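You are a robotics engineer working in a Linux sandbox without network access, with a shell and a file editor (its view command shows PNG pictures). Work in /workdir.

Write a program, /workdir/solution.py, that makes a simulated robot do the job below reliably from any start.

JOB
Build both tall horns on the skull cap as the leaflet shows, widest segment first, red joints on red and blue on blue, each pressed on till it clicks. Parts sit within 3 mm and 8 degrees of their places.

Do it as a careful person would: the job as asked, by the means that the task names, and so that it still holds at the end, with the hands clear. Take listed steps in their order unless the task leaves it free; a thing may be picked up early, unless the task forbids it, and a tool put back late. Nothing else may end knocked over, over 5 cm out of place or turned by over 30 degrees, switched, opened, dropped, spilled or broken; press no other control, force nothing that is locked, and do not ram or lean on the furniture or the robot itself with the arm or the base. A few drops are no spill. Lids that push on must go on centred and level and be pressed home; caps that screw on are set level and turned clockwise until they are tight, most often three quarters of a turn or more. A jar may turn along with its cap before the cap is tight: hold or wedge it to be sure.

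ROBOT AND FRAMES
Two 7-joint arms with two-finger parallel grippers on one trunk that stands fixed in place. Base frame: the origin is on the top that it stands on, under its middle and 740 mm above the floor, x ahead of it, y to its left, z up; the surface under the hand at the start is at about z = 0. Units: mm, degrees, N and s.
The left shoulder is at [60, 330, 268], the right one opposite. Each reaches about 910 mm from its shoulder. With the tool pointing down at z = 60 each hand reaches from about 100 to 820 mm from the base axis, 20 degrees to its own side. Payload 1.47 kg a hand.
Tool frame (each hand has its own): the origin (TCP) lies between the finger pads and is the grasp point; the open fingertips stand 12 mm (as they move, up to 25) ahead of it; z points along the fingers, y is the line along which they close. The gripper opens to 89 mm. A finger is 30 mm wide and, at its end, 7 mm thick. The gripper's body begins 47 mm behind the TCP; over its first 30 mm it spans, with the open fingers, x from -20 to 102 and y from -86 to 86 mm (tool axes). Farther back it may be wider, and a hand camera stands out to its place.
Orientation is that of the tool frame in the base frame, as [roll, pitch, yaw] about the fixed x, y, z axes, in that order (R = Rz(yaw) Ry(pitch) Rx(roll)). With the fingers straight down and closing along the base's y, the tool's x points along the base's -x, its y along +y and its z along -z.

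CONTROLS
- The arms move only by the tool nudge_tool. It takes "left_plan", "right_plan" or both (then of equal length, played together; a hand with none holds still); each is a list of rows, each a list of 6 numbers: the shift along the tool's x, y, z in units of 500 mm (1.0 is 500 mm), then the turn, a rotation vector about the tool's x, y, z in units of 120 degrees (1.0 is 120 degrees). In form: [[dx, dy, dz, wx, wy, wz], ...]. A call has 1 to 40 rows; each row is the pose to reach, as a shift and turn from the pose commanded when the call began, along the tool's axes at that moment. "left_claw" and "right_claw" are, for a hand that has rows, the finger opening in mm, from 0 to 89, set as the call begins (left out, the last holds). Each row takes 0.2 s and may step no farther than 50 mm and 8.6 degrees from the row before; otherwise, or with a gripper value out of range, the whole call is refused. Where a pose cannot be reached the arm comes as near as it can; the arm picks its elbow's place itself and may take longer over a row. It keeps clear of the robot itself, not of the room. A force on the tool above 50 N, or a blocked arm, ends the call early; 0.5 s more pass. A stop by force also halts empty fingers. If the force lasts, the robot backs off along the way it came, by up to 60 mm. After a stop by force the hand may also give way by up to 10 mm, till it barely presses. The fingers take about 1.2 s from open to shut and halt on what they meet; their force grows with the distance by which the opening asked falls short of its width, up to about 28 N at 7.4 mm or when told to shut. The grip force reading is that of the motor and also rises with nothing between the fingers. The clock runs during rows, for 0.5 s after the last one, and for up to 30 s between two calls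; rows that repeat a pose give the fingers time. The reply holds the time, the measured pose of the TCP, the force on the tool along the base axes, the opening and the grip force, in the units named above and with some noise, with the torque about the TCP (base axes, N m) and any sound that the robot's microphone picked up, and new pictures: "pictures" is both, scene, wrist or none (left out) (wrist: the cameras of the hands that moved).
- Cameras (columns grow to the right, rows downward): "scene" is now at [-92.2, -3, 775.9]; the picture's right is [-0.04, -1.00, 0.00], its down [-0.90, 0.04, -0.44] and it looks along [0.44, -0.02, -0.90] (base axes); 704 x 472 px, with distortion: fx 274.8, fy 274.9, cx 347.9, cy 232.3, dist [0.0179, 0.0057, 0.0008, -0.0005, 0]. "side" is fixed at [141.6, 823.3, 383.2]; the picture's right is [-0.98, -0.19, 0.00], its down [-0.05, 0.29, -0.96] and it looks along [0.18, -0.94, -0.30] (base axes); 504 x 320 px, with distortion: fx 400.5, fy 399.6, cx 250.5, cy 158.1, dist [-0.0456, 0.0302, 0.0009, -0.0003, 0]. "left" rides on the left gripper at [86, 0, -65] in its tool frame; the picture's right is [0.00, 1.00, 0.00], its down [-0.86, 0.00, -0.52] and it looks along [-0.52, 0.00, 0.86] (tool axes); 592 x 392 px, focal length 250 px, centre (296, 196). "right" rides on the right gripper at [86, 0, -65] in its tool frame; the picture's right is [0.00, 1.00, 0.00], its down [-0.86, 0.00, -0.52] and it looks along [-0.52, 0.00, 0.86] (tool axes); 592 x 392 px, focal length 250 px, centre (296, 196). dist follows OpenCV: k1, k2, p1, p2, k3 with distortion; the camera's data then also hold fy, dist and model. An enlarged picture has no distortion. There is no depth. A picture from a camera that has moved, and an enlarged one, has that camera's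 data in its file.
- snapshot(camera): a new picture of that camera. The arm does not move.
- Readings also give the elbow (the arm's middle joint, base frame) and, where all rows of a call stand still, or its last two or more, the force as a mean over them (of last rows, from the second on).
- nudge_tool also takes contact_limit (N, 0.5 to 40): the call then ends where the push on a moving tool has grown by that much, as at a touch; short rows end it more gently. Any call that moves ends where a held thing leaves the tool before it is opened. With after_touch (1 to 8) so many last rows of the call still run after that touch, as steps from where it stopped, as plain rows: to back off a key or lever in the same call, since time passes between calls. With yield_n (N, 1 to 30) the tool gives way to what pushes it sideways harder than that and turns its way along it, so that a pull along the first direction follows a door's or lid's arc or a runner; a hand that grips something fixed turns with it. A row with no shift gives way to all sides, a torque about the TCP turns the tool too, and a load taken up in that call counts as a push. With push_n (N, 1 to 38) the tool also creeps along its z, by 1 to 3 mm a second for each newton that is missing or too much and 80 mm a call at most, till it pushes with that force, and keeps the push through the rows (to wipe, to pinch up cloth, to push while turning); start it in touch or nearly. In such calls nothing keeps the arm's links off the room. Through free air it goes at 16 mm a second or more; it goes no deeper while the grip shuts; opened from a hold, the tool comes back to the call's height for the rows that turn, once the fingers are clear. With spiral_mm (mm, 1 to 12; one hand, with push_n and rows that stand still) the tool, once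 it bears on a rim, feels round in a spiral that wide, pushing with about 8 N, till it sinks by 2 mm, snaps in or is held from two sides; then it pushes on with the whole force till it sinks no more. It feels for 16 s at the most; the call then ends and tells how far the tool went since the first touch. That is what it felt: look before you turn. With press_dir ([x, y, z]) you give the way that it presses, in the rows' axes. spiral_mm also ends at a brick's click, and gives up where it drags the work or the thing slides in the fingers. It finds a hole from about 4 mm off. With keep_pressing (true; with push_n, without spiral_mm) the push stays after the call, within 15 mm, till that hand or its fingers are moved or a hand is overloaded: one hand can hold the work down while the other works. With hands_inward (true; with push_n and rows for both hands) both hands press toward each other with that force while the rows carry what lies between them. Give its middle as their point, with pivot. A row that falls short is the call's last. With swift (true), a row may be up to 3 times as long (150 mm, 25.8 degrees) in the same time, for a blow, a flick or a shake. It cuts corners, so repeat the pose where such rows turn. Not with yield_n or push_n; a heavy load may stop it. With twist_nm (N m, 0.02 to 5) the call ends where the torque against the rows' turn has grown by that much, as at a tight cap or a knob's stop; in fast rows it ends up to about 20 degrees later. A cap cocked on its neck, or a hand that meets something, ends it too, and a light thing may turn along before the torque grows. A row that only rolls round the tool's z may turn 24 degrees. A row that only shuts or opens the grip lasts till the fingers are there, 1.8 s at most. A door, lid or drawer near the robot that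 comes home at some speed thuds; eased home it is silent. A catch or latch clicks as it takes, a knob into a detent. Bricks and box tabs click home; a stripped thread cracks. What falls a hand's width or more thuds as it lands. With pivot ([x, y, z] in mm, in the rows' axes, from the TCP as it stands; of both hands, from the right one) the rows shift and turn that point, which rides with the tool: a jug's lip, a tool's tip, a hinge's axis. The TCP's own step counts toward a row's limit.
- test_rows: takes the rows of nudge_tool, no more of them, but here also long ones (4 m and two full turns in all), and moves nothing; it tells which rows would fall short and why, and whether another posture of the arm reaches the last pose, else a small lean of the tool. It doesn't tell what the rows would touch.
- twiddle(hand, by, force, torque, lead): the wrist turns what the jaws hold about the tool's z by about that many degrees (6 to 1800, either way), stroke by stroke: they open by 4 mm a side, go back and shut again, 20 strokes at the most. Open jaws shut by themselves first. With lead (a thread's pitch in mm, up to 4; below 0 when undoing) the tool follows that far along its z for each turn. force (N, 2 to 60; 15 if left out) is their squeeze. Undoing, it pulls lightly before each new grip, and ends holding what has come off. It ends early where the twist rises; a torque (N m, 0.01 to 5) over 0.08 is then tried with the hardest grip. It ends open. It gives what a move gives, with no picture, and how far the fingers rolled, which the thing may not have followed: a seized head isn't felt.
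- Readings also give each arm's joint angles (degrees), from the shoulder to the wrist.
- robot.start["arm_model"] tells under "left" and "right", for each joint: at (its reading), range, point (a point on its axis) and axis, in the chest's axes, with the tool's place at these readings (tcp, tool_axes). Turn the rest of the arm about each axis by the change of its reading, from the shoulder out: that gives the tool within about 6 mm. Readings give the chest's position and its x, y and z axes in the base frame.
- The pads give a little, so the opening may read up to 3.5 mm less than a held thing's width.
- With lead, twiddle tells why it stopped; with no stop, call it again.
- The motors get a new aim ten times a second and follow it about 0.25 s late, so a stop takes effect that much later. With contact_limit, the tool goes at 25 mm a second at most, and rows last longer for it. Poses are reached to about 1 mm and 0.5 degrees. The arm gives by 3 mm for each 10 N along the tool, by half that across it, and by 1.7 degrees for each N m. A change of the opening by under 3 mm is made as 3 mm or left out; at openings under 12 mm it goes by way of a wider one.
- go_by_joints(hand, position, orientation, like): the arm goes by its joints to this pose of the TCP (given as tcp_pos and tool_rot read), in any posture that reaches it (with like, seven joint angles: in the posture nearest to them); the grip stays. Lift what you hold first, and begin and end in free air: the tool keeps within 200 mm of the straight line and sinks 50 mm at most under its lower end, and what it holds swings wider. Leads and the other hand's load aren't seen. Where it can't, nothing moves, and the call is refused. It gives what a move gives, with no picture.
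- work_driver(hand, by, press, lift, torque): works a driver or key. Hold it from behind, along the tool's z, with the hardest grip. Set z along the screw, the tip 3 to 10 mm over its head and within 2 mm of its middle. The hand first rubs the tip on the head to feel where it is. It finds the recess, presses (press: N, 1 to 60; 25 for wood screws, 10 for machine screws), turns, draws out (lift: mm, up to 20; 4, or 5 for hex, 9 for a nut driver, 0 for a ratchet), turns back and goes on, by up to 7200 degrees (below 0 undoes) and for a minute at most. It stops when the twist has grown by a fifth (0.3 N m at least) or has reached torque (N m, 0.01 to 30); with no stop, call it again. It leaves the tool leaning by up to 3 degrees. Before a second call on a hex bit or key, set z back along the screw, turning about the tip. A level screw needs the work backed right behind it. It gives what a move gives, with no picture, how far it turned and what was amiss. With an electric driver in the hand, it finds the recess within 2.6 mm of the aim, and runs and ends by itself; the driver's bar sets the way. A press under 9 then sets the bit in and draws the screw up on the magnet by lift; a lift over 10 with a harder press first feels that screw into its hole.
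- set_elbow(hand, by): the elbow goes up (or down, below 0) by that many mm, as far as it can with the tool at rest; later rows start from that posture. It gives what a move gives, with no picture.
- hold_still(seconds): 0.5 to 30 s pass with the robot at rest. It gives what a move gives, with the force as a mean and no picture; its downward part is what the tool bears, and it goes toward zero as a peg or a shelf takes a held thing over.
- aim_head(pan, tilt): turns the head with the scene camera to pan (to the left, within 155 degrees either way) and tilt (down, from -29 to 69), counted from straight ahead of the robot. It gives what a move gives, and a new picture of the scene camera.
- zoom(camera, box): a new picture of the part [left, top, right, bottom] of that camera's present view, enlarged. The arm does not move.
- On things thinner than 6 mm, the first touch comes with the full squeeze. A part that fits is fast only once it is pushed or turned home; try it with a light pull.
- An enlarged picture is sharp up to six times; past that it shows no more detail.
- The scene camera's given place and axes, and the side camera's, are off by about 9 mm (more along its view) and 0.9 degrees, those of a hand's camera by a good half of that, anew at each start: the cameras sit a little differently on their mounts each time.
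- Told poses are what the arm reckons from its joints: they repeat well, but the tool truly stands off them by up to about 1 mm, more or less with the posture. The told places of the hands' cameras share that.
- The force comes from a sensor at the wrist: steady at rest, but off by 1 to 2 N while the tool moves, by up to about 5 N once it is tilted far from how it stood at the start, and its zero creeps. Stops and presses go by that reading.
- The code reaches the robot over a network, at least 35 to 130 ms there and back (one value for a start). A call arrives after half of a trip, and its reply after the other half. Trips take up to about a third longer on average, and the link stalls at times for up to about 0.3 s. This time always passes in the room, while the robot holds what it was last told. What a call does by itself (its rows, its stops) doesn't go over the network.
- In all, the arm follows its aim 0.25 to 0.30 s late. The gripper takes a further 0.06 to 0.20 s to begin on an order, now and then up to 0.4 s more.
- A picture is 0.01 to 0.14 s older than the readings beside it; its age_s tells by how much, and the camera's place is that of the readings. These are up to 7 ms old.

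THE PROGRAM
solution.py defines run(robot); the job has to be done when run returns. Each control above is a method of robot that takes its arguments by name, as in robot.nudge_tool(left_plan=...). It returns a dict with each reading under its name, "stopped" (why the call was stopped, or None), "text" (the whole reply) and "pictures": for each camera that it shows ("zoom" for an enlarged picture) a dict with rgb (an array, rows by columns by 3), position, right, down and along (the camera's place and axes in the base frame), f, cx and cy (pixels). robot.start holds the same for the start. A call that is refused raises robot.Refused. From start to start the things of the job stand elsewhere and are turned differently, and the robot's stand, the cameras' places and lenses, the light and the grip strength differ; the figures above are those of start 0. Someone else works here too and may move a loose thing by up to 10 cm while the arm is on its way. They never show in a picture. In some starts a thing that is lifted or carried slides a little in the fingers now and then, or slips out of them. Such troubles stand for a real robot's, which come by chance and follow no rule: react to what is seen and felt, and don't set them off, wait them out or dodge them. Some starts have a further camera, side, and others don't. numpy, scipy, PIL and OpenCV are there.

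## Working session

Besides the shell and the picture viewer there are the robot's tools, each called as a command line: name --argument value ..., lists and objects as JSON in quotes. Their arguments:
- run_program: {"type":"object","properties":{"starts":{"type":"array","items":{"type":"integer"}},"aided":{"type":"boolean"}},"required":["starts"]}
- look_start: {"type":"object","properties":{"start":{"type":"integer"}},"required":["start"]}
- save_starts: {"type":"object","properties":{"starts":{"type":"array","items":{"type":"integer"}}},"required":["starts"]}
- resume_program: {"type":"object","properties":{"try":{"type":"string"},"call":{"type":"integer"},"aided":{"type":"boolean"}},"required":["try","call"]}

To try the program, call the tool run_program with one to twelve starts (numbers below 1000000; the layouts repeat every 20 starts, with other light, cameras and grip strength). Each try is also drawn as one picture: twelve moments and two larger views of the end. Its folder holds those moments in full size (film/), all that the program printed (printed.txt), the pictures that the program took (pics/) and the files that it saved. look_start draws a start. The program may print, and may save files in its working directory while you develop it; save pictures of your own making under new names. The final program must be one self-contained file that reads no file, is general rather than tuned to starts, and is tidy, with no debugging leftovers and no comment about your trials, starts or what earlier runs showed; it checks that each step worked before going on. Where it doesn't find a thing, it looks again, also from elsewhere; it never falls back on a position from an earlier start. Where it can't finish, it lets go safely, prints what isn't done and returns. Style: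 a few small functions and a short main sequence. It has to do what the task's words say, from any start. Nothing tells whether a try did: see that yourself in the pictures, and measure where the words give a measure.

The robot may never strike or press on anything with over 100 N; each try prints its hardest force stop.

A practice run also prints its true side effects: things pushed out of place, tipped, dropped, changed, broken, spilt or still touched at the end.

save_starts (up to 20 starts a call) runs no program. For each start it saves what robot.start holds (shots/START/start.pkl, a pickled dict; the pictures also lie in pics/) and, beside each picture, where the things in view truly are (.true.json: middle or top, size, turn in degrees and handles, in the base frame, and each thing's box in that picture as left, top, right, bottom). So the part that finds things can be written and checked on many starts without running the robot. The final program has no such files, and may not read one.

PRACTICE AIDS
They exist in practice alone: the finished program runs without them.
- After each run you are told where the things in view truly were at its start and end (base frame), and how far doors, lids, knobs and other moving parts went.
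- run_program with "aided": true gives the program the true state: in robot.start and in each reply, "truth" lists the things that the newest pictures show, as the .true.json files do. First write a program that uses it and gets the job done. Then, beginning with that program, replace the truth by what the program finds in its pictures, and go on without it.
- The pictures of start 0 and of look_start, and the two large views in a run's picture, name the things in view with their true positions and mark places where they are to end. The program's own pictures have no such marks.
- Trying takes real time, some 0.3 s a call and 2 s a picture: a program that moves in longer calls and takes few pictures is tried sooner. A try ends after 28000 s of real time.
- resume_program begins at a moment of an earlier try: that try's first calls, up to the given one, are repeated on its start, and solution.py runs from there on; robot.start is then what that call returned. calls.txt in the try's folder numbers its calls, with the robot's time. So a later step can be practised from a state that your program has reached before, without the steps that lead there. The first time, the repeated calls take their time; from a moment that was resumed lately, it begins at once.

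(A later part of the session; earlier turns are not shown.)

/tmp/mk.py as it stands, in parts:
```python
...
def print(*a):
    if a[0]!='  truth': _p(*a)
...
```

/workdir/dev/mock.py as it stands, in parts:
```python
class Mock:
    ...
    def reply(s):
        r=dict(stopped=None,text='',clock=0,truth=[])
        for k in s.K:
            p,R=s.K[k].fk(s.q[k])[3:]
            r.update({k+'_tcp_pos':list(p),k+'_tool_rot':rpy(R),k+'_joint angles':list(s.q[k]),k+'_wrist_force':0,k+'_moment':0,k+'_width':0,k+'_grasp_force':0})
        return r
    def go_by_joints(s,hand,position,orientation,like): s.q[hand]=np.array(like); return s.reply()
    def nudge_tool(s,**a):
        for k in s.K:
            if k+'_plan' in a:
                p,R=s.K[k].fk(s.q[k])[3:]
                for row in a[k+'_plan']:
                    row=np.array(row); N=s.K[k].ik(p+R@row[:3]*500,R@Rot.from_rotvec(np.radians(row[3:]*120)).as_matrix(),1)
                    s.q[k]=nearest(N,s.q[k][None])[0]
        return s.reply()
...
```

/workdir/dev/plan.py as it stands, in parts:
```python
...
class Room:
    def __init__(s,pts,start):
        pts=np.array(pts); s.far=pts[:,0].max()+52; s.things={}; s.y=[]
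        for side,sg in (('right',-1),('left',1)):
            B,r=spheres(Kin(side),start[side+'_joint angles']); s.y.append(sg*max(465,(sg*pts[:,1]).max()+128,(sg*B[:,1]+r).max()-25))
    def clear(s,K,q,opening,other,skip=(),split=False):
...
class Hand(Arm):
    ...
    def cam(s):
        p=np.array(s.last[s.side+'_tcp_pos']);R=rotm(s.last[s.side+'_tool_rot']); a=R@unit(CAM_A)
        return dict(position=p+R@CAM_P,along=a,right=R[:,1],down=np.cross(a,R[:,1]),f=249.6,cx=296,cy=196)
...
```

View /workdir/pics/m1.png

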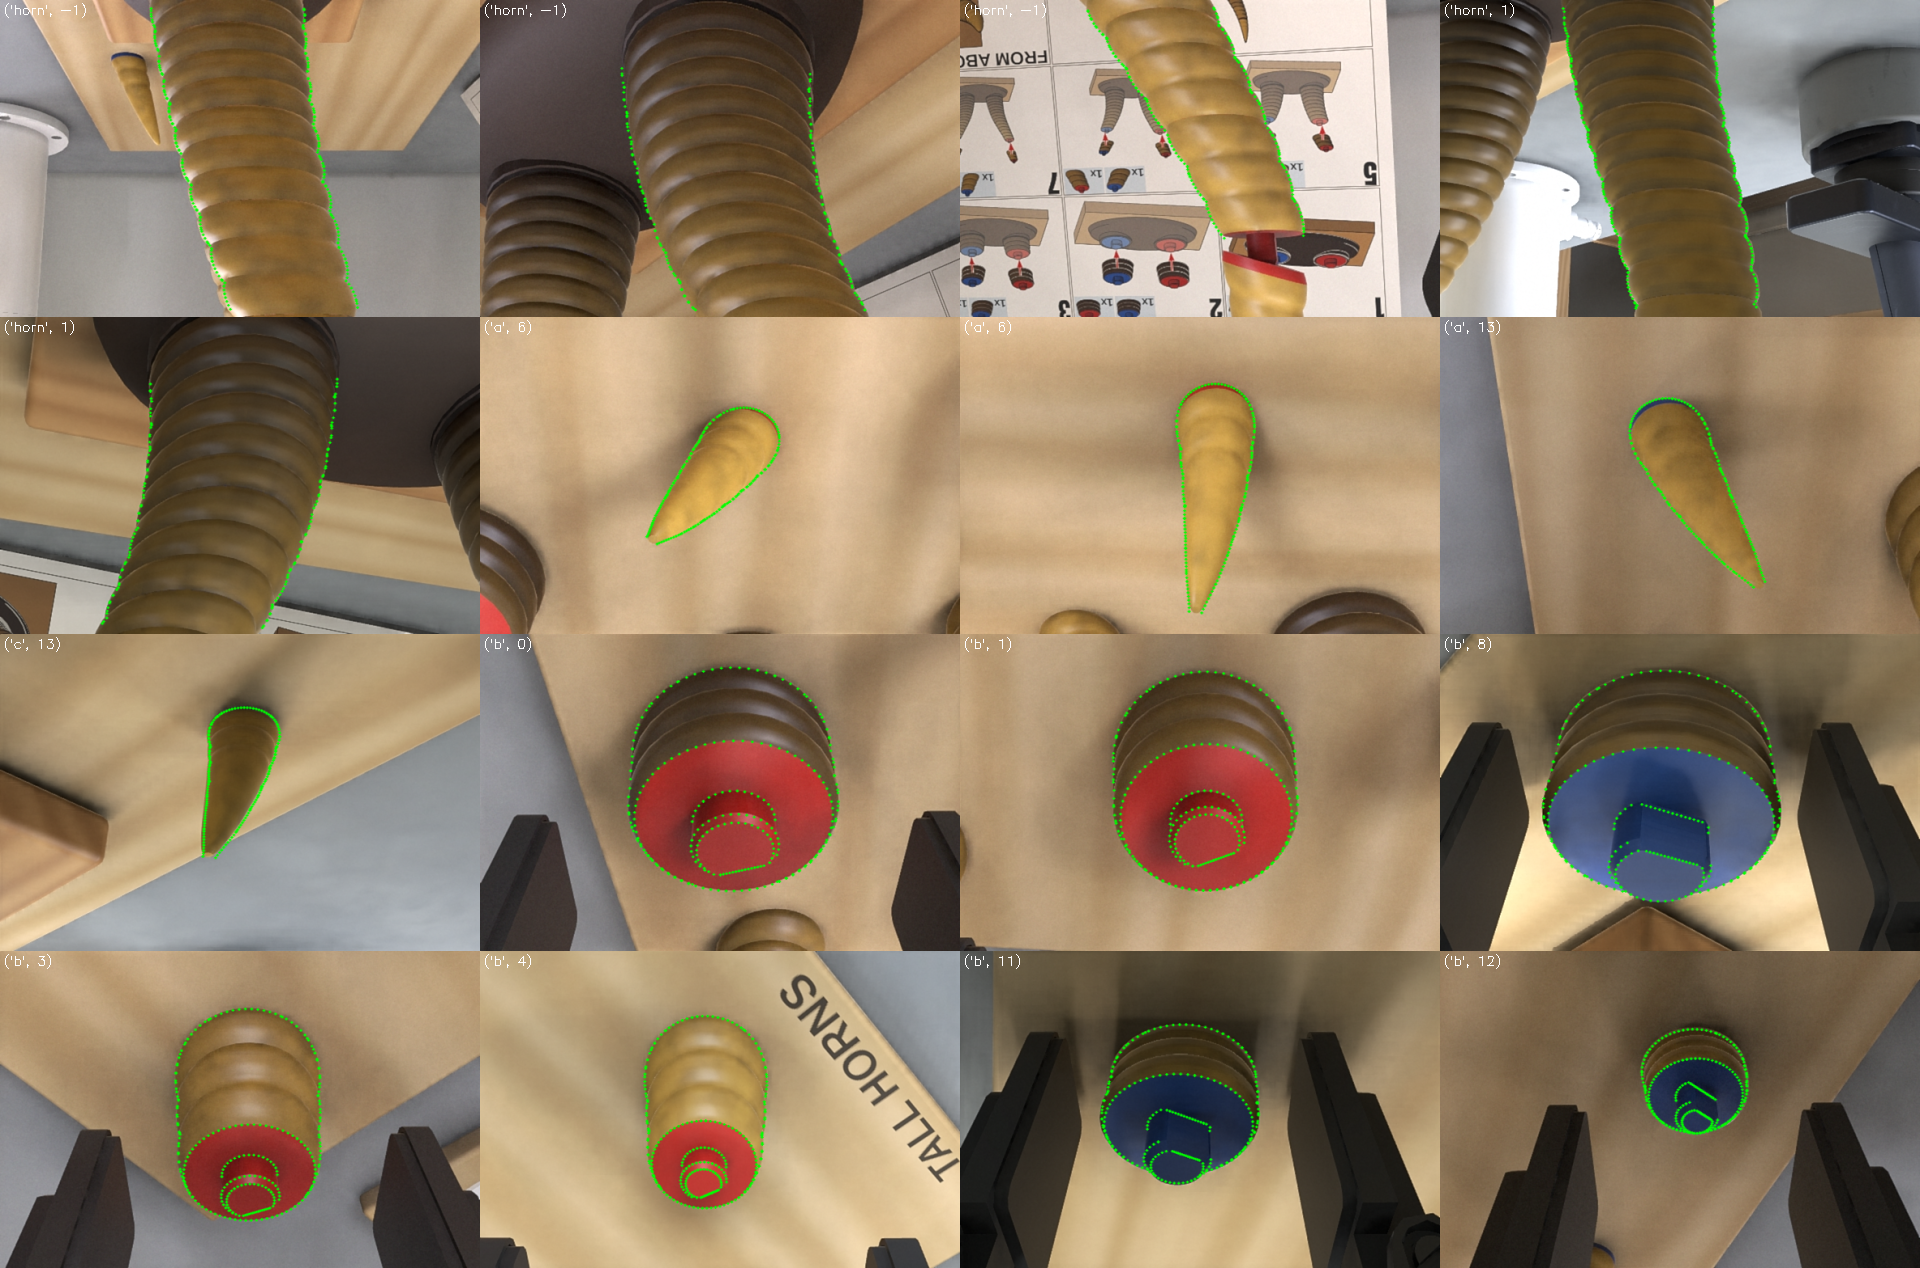

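```bash
mkdir -p /workdir/src; cd /workdir; cat > src/a_head.py <<'E'
"""Builds both tall horns on the skull cap, level by level.

The head camera finds the parts roughly; a hand camera then measures each part, its place in the
fingers and the peg it goes on by fitting the part's outline. Poses are 4 x 4 matrices; mm, degrees, N.
"""
from collections import namedtuple

import cv2
import numpy as np
from numpy.linalg import inv, norm
from scipy.optimize import least_squares
from scipy.spatial.transform import Rotation

RED, BLUE = -1, 1           # also the sign by which a horn is mirrored
CAP, TIP = -1, 6            # the levels below and above the six segments
RISE = 27.0                 # height of a segment's body
JOINT_HEIGHT = 46.0         # of the cap's joints over the board
JOINT_SPACING = 92.0
UP = np.array([0.0, 0.0, 1.0])


class Trouble(Exception):
    """A step did not work out."""


# ---------------------------------------------------------------- geometry

def frame(shift=(0, 0, 0), turn=(0, 0, 0)):
    pose = np.eye(4)
    pose[:3, :3] = Rotation.from_rotvec(turn, degrees=True).as_matrix()
    pose[:3, 3] = shift
    return pose


def upright(point, yaw):
    return frame(point, (0, 0, yaw))


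def raised(pose, height):
    return frame(height * UP) @ pose


def place(pose):
    return pose[:3, 3]


def turn_of(pose):
    return Rotation.from_matrix(pose[:3, :3]).as_rotvec(degrees=True)


def yaw_of(pose):
    return np.degrees(np.arctan2(pose[1, 0], pose[0, 0]))


def carry(pose, points):
    return points @ pose[:3, :3].T + place(pose)


def unit(v):
    return v / norm(v, axis=-1, keepdims=True)


def swapped(matrices):
    return np.swapaxes(matrices, -1, -2)


def distances(a, b):
    return np.sqrt(np.abs((a * a).sum(-1)[..., None] + (b * b).sum(-1)[..., None, :] - 2 * a @ swapped(b)))


E
cat > src/b_arm.py <<'E'
# ---------------------------------------------------------------- the arms and the room

UPPER_ARM, FOREARM, WRIST = np.array([[52.5, 0, 293], [-77.5, 0, 342.5], [-76, 0, 246.8]])
FLANGE = np.diag([-1.0, -1.0, 1.0])
LOWEST = np.array([-125, -65, -125, 15, -172, -80, -168])
HIGHEST = np.array([125, 100, 125, 178, 172, 150, 168])
PARKS = np.array([(0, -30, 0, 110, 0, 100, -90), (-6, -42, 10, 105, 0, 117, -90), (100, 10, -104, 88, 10, 95, -90)], float)
# Balls that enclose an arm: link, origin (shoulder, elbow, wrist), x, y (inboard), z, radius.
ARM_BALLS = [
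    (0, 0, 0, 0, -230, 60), (0, 0, 0, 0, -160, 52), (0, 0, 0, 0, -80, 54), (0, 0, 0, 0, 0, 58), (0, 0, 0, -30, -20, 60),
    (1, 0, 0, 75, 0, 58), (1, 0, 0, 75, 70, 56), (1, 0, 0, 65, 130, 56), (1, 0, 0, 0, 150, 52),
    (2, 0, 0, 0, 210, 52), (2, 1, -20, 0, -30, 54), (2, 1, 0, 0, 0, 54),
    (3, 1, 0, -72, 0, 54), (3, 1, -40, -72, 45, 52), (3, 1, -75, -65, 95, 52), (3, 1, -77, 0, 130, 48), (3, 1, -77, 0, 200, 46),
    (4, 2, 0, 0, -85, 48), (4, 2, 0, -45, -70, 46), (4, 2, 0, -50, 0, 48), (4, 2, 0, 0, 0, 48),
    (5, 2, -76, 0, 0, 46), (5, 2, -76, 0, 60, 44), (5, 2, -76, 0, 115, 48)]
SHOULDER_BALLS, WRIST_BALLS = slice(9), slice(17, None)


def hand_balls(opening):
    """Balls that enclose the gripper, its camera and its load: x, y, z, radius in the tool frame."""
    half = opening / 2
    tip = np.sqrt(55 ** 2 - (half - 9) ** 2) - 30
    finger = [(-8, 3, -6, 7), (8, 3, -6, 7), (0, 6, -22, 14), (0, 12, -42, 17), (0, 22, -68, 21)]
    body = [(0, 0, -115, 44), (-35, 0, -115, 28), (0, 22, -75, 30), (0, -22, -75, 30),
            (86, 0, -65, 20), (55, 0, -88, 16), (0, 0, 6, 22)]
    return np.array(body + [(x, side * (half + y), tip + z, r) for side in (1, -1) for x, y, z, r in finger])


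def about(axis, angles):
    angles = np.asarray(angles)
    i, j = (axis + 1) % 3, (axis + 2) % 3
    turns = np.zeros(angles.shape + (3, 3))
    turns[..., axis, axis] = 1
    turns[..., i, i] = turns[..., j, j] = np.cos(angles)
    turns[..., j, i], turns[..., i, j] = np.sin(angles), -np.sin(angles)
    return turns


def triad(a, b):
    normal = unit(np.cross(a, b))
    return np.stack([a, normal, np.cross(a, normal)], -1)


class Arm:
    """Kinematics of one arm; the left one mirrors the right one."""

    def __init__(self, side):
        self.inboard = 1 if side == "right" else -1
        self.shoulder = np.array([60, -330.0 * self.inboard, 268])
        self.signs = np.resize([self.inboard, 1], 7)

    def forward(self, q):
        """The links' turns, the shoulder, elbow and wrist, and the tool's place and turn."""
        links = [np.eye(3)]
        for i, angle in enumerate(np.moveaxis(np.radians(q * self.signs), -1, 0)):
            links.append(links[-1] @ about(1 if i % 2 else 2, angle))
        elbow = self.shoulder + links[3] @ UPPER_ARM
        wrist = elbow + links[4] @ FOREARM
        return links[1:], (self.shoulder, elbow, wrist), wrist + links[6] @ WRIST, links[7] @ FLANGE

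    def balls(self, q, opening):
        links, origins, point, turn = self.forward(q)
        hand = hand_balls(opening)
        centres = np.stack([origins[o] + links[k] @ [x, y * self.inboard, z] for k, o, x, y, z, _ in ARM_BALLS], -2)
        centres = np.concatenate([centres, point[..., None, :] + hand[:, :3] @ swapped(turn)], -2)
        return centres, np.r_[[ball[5] for ball in ARM_BALLS], hand[:, 3]]

    @np.errstate(invalid="ignore")
    def postures(self, pose):
        """Joint angles that reach the pose, for a sweep of the last joint."""
        q7 = np.radians(np.arange(LOWEST[6], HIGHEST[6], 3))
        link6 = pose[:3, :3] @ FLANGE @ about(2, -q7)
        reach = place(pose) - link6 @ WRIST - self.shoulder
        a, b = norm(UPPER_ARM), norm(FOREARM)
        q4 = (np.arccos(((reach ** 2).sum(1) - a * a - b * b) / (2 * a * b))
              + np.arcsin(UPPER_ARM[0] / a) - np.arcsin(FOREARM[0] / b))
        bend, reach, axis6 = about(1, q4), unit(reach), link6[:, :, 1]
        span = unit(UPPER_ARM + bend @ FOREARM)
        across = np.cross(axis6, reach)
        share = ((span * bend[:, :, 2]).sum(1) / norm(across, axis=1))[:, None]
        found = []
        for wrist in (1, -1):
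            axis5 = unit(np.cross(across, axis6)) * share + wrist * unit(across) * np.sqrt(1 - share ** 2)
            link3 = triad(reach, axis5) @ swapped(triad(span, bend[:, :, 2]))
            rest = swapped(link3 @ bend) @ link6
            q5, q6 = np.arctan2(-rest[:, 0, 1], rest[:, 1, 1]), np.arctan2(-rest[:, 2, 0], rest[:, 2, 2])
            for s in (1, -1):
                found.append(np.c_[np.arctan2(s * link3[:, 1, 2], s * link3[:, 0, 2]), s * np.arccos(link3[:, 2, 2]),
                                   np.arctan2(s * link3[:, 2, 1], -s * link3[:, 2, 0]), q4, q5, q6, q7])
        q = np.degrees(np.concatenate(found)) * self.signs
        return q[((q >= LOWEST) & (q <= HIGHEST)).all(1) & (np.abs(q[:, 5]) > 15)]


def gap(balls, others):
    return (distances(balls[0], others[0]) - balls[1][:, None] - others[1]).min((-1, -2))


class Room:
    """The space the arms keep to: beside and behind the kit stand walls and the leaning leaflet."""

    def __init__(self):
        self.right, self.left, self.far = -465.0, 465.0, 420.0
        self.things = {}        # upright cylinders: x, y, radius, top

    def clearance(self, balls, other_arm, ignore=()):
        centres, r = balls
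        x, y, z = np.moveaxis(centres, -1, 0)
        walls = np.minimum(y - self.right, self.left - y) + 12
        leaflet = np.maximum((self.far + z / 2 - x) / 1.12, np.minimum(z - 275, self.far + 225 - x)) + 8
        head_post = np.hypot(y, x + 0.14 * z) - 35
        table = np.where(np.arange(len(r)) > 5, z + 16, np.inf)
        free = np.min([walls, leaflet, head_post, table], 0)
        things = np.array([thing for name, thing in self.things.items() if name not in ignore])
        if len(things):
            beside = np.maximum(distances(centres[..., :2], things[:, :2]) - things[:, 2], 0)
            free = np.minimum(free, np.hypot(beside, np.maximum(z[..., None] - things[:, 3], 0)).min(-1) + 10)
        own = gap(*[(centres[..., part, :], r[part]) for part in (WRIST_BALLS, SHOULDER_BALLS)]) + 10
        return np.min([(free - r).min(-1), own, gap(balls, other_arm) - 28], 0)


def awkwardness(q, clearance):
    twist = np.abs(q[:, 4])
    return 30 * np.exp((26 - clearance.clip(-20, 40)) / 6) + np.minimum(twist, 320 - twist)


class Hand:
    """One arm with its gripper and camera."""

    def __init__(self, robot, side, room):
        self.robot, self.side, self.room, self.arm = robot, side, room, Arm(side)
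        self.other = None
        self.reply = robot.start
        self.mount = frame((86, 0, -65), (0, -31.2, 0)) @ frame(turn=(0, 0, 90))
        self.random = np.random.default_rng(0)
        self.snapped = False

    def read(self, name):
        return np.array(self.reply[f"{self.side}_{name}"], float)

    @property
    def pose(self):
        return frame(self.read("tcp_pos"), Rotation.from_euler("xyz", self.read("tool_rot"), degrees=True).as_rotvec(degrees=True))

    def balls(self, q=None):
        return self.arm.balls(self.read("joint angles") if q is None else q, self.read("width").clip(40, 89))

    def nudge(self, change, claw=None, step=40, rest=1, **options):
        """Moves straight by a change of pose, given in the tool frame; tells whether it ran to its end."""
        count = int(np.ceil(max(norm(place(change)) / step, norm(turn_of(change)) / 6, 1)))
        shares = np.minimum(np.arange(1, count + rest + 1) / count, 1)
        options[self.side + "_plan"] = np.outer(shares, np.r_[place(change) / 500, turn_of(change) / 120]).tolist()
        if claw is not None:
            options[self.side + "_claw"] = float(min(claw, 89))
        self.reply = self.robot.nudge_tool(**options)
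        self.snapped |= "snap" in self.reply["text"]
        return not self.reply["stopped"]

    def shift(self, by, **options):
        return self.nudge(frame(self.pose[:3, :3].T @ by), **options)

    def go(self, pose, **options):
        """Moves straight to a pose; tells whether it got there."""
        done = self.nudge(inv(self.pose) @ pose, **options)
        return done and norm(place(self.pose) - place(pose)) < 3

    def stations(self, poses, opening, other_arm, ignore=()):
        """Postures at the first pose, and the least clearance on going on straight through the others."""
        first = q = self.arm.postures(poses[0])
        clearance = np.full(len(first), 40.0)
        for pose in poses:
            options = self.arm.postures(pose)
            if not len(options) or not len(first):
                return first[:0], clearance[:0]
            before, q = q, options[distances(q, options).argmin(1)]
            clearance = np.minimum(clearance, self.room.clearance(self.arm.balls(q, opening), other_arm, ignore))
            clearance[np.abs(q - before).max(1) > 45] = -99
        return first, clearance

    def rate(self, chains, wanted):
        """Cost and least clearance of joint moves along chains of postures."""
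        start, end = chains[:, :-1], chains[:, 1:]
        length = np.abs(end - start).max(-1)
        share = np.linspace(0, 1, int(np.clip(length.max() / 7, 8, 24)))[:, None, None, None]
        q = start + (end - start) * share
        clearance = self.room.clearance(self.balls(q), self.other.balls())
        clearance[0, :, 0] = clearance[1, :, 0]
        tool = self.arm.forward(q)[2]
        clearance = np.minimum(clearance, 165 - norm(tool - tool[0] - (tool[-1] - tool[0]) * share, axis=-1))
        clearance = np.minimum(clearance, 55 + tool[..., 2] - tool[[0, -1], ..., 2].min(0))
        least, tight = clearance.min((0, 2)), (np.maximum(22 - clearance, 0) ** 2).mean(0)
        return (length * (0.5 + tight / 30)).sum(1) + 10 * np.maximum(wanted - least, 0) ** 1.5, least

    def plan(self, goals, costs):
        """A clear chain of postures to one of the goals, with as few stops as will do."""
        here = self.read("joint angles")
        ends = self.room.clearance(self.balls(np.vstack([here, goals])), self.other.balls())
        wanted = min(16, ends[0], ends[1:].max() - 2)
        best = np.inf, None, None
        for stops in range(4):
            goal = self.random.integers(len(goals), size=150) if stops else np.arange(len(goals))
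            chains = here + (goals[goal, None] - here) * np.linspace(0, 1, stops + 2)[:, None]
            kept = 0
            for spread in (30, 25, 20, 14, 10, 7, 4) if stops else (0,):
                inner = chains[kept:, 1:-1]
                inner += self.random.normal(0, spread, inner.shape) * (self.random.random(inner.shape) < 0.7)
                inner[:] = inner.clip(LOWEST + 6, HIGHEST - 6)
                cost, least = self.rate(chains, wanted)
                cost += costs[goal] + 40 * stops
                order = np.argsort(cost)[:8]
                if cost[order[0]] < best[0]:
                    best = cost[order[0]], chains[order[0], 1:], least[order[0]]
                order, kept = np.resize(order, 64), 8
                chains, goal = chains[order], goal[order]
            if best[2] >= wanted:
                break
        return best[1] if best[2] >= wanted - 8 else None

    def reach(self, goals, costs):
        for _ in range(5):
            chain = self.plan(goals, costs)
            if chain is not None and all(self.take_posture(q) for q in chain):
                return
        raise Trouble(f"the {self.side} arm finds no clear way")

    def take_posture(self, q):
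        _, _, point, turn = self.arm.forward(q)
        try:
            self.reply = self.robot.go_by_joints(
                hand=self.side, position=point.tolist(), like=q.tolist(),
                orientation=Rotation.from_matrix(turn).as_euler("xyz", degrees=True).tolist())
        except self.robot.Refused:
            return False
        return not self.reply["stopped"] and np.abs(self.read("joint angles") - q).max() < 15

    def travel(self, poses, opening, ignore=()):
        """Goes to the first pose in a posture from which the others can be reached in a straight line."""
        q, clearance = self.stations(poses, opening, self.other.balls(), ignore)
        if not len(q) or clearance.max() < 5:
            raise Trouble(f"the {self.side} hand has no room there")
        costs = awkwardness(q, clearance)
        order = np.argsort(costs + 0.2 * np.abs(q - self.read("joint angles")).max(1))[:16]
        self.reach(q[order], costs[order])
        self.go(poses[0], claw=opening, rest=3)

    def park(self, which=0):
        if np.abs(self.read("joint angles") - PARKS[which]).max() > 10:
            self.reach(PARKS[[which]], np.zeros(1))


E
python - <<'E'
exec(open('/workdir/src/a_head.py').read()); exec(open('/workdir/src/b_arm.py').read())
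np.set_printoptions(suppress=True,precision=4)
import pickle
s=pickle.load(open('/workdir/shots/0/start.pkl','rb'))
class R: start=s
H=Hand(R,'left',Room()); print(H.mount); p=s['pictures']['left']
C=np.eye(4); C[:3]=np.array([p['right'],p['down'],p['along'],p['position']]).T; print(inv(H.pose)@C)
q=H.read('joint angles'); print(H.arm.forward(q)[2:],H.pose); Q=H.arm.postures(H.pose); print(len(Q),Q[np.abs(Q-q).max(1).argmin()],q)
for i in range(20):
    s=pickle.load(open(f'/workdir/shots/{i}/start.pkl','rb')); R.start=s; room=Room(); L,Rr=Hand(R,'left',room),Hand(R,'right',room)
    out=[]
    for a,b in ((L,Rr),(Rr,L)):
        B,r=a.balls(); out+=[room.clearance(a.balls(),b.balls()).round(),(np.abs(B[:,1])+r).max().round(),a.read('tcp_pos').round()]
    p=s['pictures']['left'];C[:3]=np.array([p['right'],p['down'],p['along'],p['position']]).T
    print(i,*out,np.abs((inv(L.pose)@C)[:3,:3]-L.mount[:3,:3]).max().round(4))
E
```

```text
[[  0.      -0.8554  -0.518   86.    ]
 [  1.       0.       0.       0.    ]
 [  0.      -0.518    0.8554 -65.    ]
 [  0.       0.       0.       1.    ]]
[[ -0.0004  -0.8552  -0.5182  85.584 ]
 [  1.      -0.0007   0.0005  -1.164 ]
 [ -0.0008  -0.5182   0.8552 -65.5475]
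 [  0.       0.       0.       1.    ]]
(array([358.5461, 157.0274, 362.4493]), array([[-1.    ,  0.0023,  0.0027],
       [ 0.0023,  1.    , -0.0012],
       [-0.0027, -0.0012, -1.    ]])) [[ -1.       0.0017   0.0017 358.2   ]
 [  0.0017   1.      -0.0017 157.3   ]
 [ -0.0017  -0.0017  -1.     362.5   ]
 [  0.       0.       0.       1.    ]]
25 [  63.3253  -28.8638  -24.4562  119.1087  -11.531    87.445  -138.    ] [  62.4  -28.6  -23.8  119.1  -11.2   87.3 -138.4]
0 -57.0 534.0 [358. 157. 362.] 30.0 447.0 [ 446. -121.  277.] 0.0008
1 -49.0 526.0 [354. 166. 360.] -0.0 477.0 [ 378. -102.  364.] 0.0025
2 -75.0 552.0 [462. 187. 289.] -7.0 484.0 [ 374. -115.  297.] 0.0012
3 -66.0 543.0 [357. 161. 359.] -10.0 487.0 [ 428. -176.  278.] 0.0017
4 -84.0 561.0 [333. 208. 356.] -10.0 487.0 [ 355. -165.  353.] 0.0013
5 -38.0 515.0 [403. 227. 317.] -5.0 482.0 [ 422. -189.  279.] 0.0016
6 -22.0 499.0 [433. 163. 296.] -11.0 488.0 [ 421. -190.  307.] 0.0014
7 51.0 426.0 [389.  39. 311.] 28.0 449.0 [ 437. -362.  306.] 0.0004
8 -47.0 524.0 [365. 142. 312.] -58.0 535.0 [ 354. -167.  355.] 0.0026
9 -39.0 516.0 [358. 158. 361.] 22.0 455.0 [ 444. -130.  266.] 0.0026
10 -72.0 549.0 [356. 162. 335.] 7.0 470.0 [ 441. -142.  291.] 0.0019
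11 -68.0 545.0 [424. 184. 294.] -11.0 488.0 [ 361. -150.  350.] 0.0017
12 -97.0 574.0 [449. 207. 284.] -6.0 483.0 [ 421. -191.  277.] 0.0023
13 -61.0 538.0 [427. 178. 302.] -12.0 489.0 [ 360. -153.  349.] 0.0014
14 -77.0 554.0 [348. 179. 361.] 1.0 476.0 [ 378. -103.  293.] 0.0006
15 -101.0 578.0 [340. 194. 352.] -11.0 488.0 [ 430. -173.  267.] 0.0012
16 -47.0 524.0 [425. 183. 298.] -11.0 488.0 [ 425. -184.  305.] 0.0007
17 -107.0 584.0 [401. 232. 304.] -8.0 485.0 [ 426. -181.  263.] 0.0008
18 -29.0 506.0 [364. 144. 350.] -7.0 484.0 [ 419. -196.  261.] 0.001
19 -102.0 579.0 [336. 202. 349.] -12.0 489.0 [ 373. -119.  299.] 0.0029
```

```bash
cd /workdir && ls -la . src dev runs | head -120 && cat src/a_head.py
```

```text
.:
total 48
drwxr-xr-x  8 agent agent  4096 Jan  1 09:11 .
drwxr-xr-x 22 root  root   4096 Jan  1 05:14 ..
drwxr-xr-x  2 agent agent  4096 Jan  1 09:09 dev
drwxr-xr-x  2 agent agent  4096 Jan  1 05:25 pics
drwxr-xr-x 19 agent agent  4096 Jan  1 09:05 runs
drwxr-xr-x 22 agent agent  4096 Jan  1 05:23 shots
-rw-r--r--  1 agent agent 13809 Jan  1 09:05 solution.py
drwxr-xr-x  2 agent agent  4096 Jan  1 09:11 src
drwxr-xr-x  3 agent agent  4096 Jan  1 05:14 start0

dev:
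total 104
drwxr-xr-x 2 agent agent 4096 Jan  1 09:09 .
drwxr-xr-x 8 agent agent 4096 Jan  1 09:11 ..
-rw-r--r-- 1 agent agent 3257 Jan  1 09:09 G.pkl
-rw-r--r-- 1 agent agent 8036 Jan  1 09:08 bundle.py
-rw-r--r-- 1 agent agent  477 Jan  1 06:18 cal0.pkl
-rw-r--r-- 1 agent agent 1197 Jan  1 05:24 e1.py
-rw-r--r-- 1 agent agent 1692 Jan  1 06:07 e2.py
-rw-r--r-- 1 agent agent 1563 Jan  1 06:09 e3.py
-rw-r--r-- 1 agent agent 9100 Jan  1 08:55 e4.py
-rw-r--r-- 1 agent agent  890 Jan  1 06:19 faces.pkl
-rw-r--r-- 1 agent agent  462 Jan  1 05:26 geo.py
-rw-r--r-- 1 agent agent 2994 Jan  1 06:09 kin.py
-rw-r--r-- 1 agent agent 2495 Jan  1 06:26 lib.py
-rw-r--r-- 1 agent agent  460 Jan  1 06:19 load.py
-rw-r--r-- 1 agent agent 1458 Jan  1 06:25 mock.py
-rw-r--r-- 1 agent agent 3315 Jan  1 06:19 model.py
-rw-r--r-- 1 agent agent  497 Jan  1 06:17 mont.py
-rw-r--r-- 1 agent agent 1916 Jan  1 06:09 mv.py
-rw-r--r-- 1 agent agent 6767 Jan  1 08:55 plan.py
-rw-r--r-- 1 agent agent  938 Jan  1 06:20 shapes.pkl
-rw-r--r-- 1 agent agent 1692 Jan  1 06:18 vis.py
-rw-r--r-- 1 agent agent  796 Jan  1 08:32 x.py

runs:
total 76
drwxr-xr-x 19 agent agent 4096 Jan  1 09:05 .
drwxr-xr-x  8 agent agent 4096 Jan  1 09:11 ..
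drwxr-xr-x  4 agent agent 4096 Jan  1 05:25 002_start0
drwxr-xr-x  4 agent agent 4096 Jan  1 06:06 003_start0
drwxr-xr-x  4 agent agent 4096 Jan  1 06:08 004_start0
drwxr-xr-x  4 agent agent 4096 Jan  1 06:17 005_start0
drwxr-xr-x  4 agent agent 4096 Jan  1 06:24 006_start0
drwxr-xr-x  4 agent agent 4096 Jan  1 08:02 007_start0
drwxr-xr-x  4 agent agent 4096 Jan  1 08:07 008_start0
drwxr-xr-x  4 agent agent 4096 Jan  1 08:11 009_start0
drwxr-xr-x  4 agent agent 4096 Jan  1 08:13 010_start0
drwxr-xr-x  4 agent agent 4096 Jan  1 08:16 011_start0
drwxr-xr-x  4 agent agent 4096 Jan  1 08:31 012_start0
drwxr-xr-x  4 agent agent 4096 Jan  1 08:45 013_start0
drwxr-xr-x  4 agent agent 4096 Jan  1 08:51 014_start0
drwxr-xr-x  4 agent agent 4096 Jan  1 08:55 015_start0
drwxr-xr-x  4 agent agent 4096 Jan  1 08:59 016_start0
drwxr-xr-x  4 agent agent 4096 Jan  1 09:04 017_start0
drwxr-xr-x  4 agent agent 4096 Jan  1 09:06 018_start0

src:
total 28
drwxr-xr-x 2 agent agent  4096 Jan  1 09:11 .
drwxr-xr-x 8 agent agent  4096 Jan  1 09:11 ..
-rw-r--r-- 1 agent agent  1770 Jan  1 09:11 a_head.py
-rw-r--r-- 1 agent agent 12775 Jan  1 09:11 b_arm.py
"""Builds both tall horns on the skull cap, level by level.

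The head camera finds the parts roughly; a hand camera then measures each part, its place in the
fingers and the peg it goes on by fitting the part's outline. Poses are 4 x 4 matrices; mm, degrees, N.
"""
from collections import namedtuple

import cv2
import numpy as np
from numpy.linalg import inv, norm
from scipy.optimize import least_squares
from scipy.spatial.transform import Rotation

RED, BLUE = -1, 1           # also the sign by which a horn is mirrored
CAP, TIP = -1, 6            # the levels below and above the six segments
RISE = 27.0                 # height of a segment's body
JOINT_HEIGHT = 46.0         # of the cap's joints over the board
JOINT_SPACING = 92.0
UP = np.array([0.0, 0.0, 1.0])


class Trouble(Exception):
    """A step did not work out."""


# ---------------------------------------------------------------- geometry

def frame(shift=(0, 0, 0), turn=(0, 0, 0)):
    pose = np.eye(4)
    pose[:3, :3] = Rotation.from_rotvec(turn, degrees=True).as_matrix()
    pose[:3, 3] = shift
    return pose


def upright(point, yaw):
    return frame(point, (0, 0, yaw))


def raised(pose, height):
    return frame(height * UP) @ pose


def place(pose):
    return pose[:3, 3]


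def turn_of(pose):
    return Rotation.from_matrix(pose[:3, :3]).as_rotvec(degrees=True)


def yaw_of(pose):
    return np.degrees(np.arctan2(pose[1, 0], pose[0, 0]))


def carry(pose, points):
    return points @ pose[:3, :3].T + place(pose)


def unit(v):
    return v / norm(v, axis=-1, keepdims=True)


def swapped(matrices):
    return np.swapaxes(matrices, -1, -2)


def distances(a, b):
    return np.sqrt(np.abs((a * a).sum(-1)[..., None] + (b * b).sum(-1)[..., None, :] - 2 * a @ swapped(b)))
```

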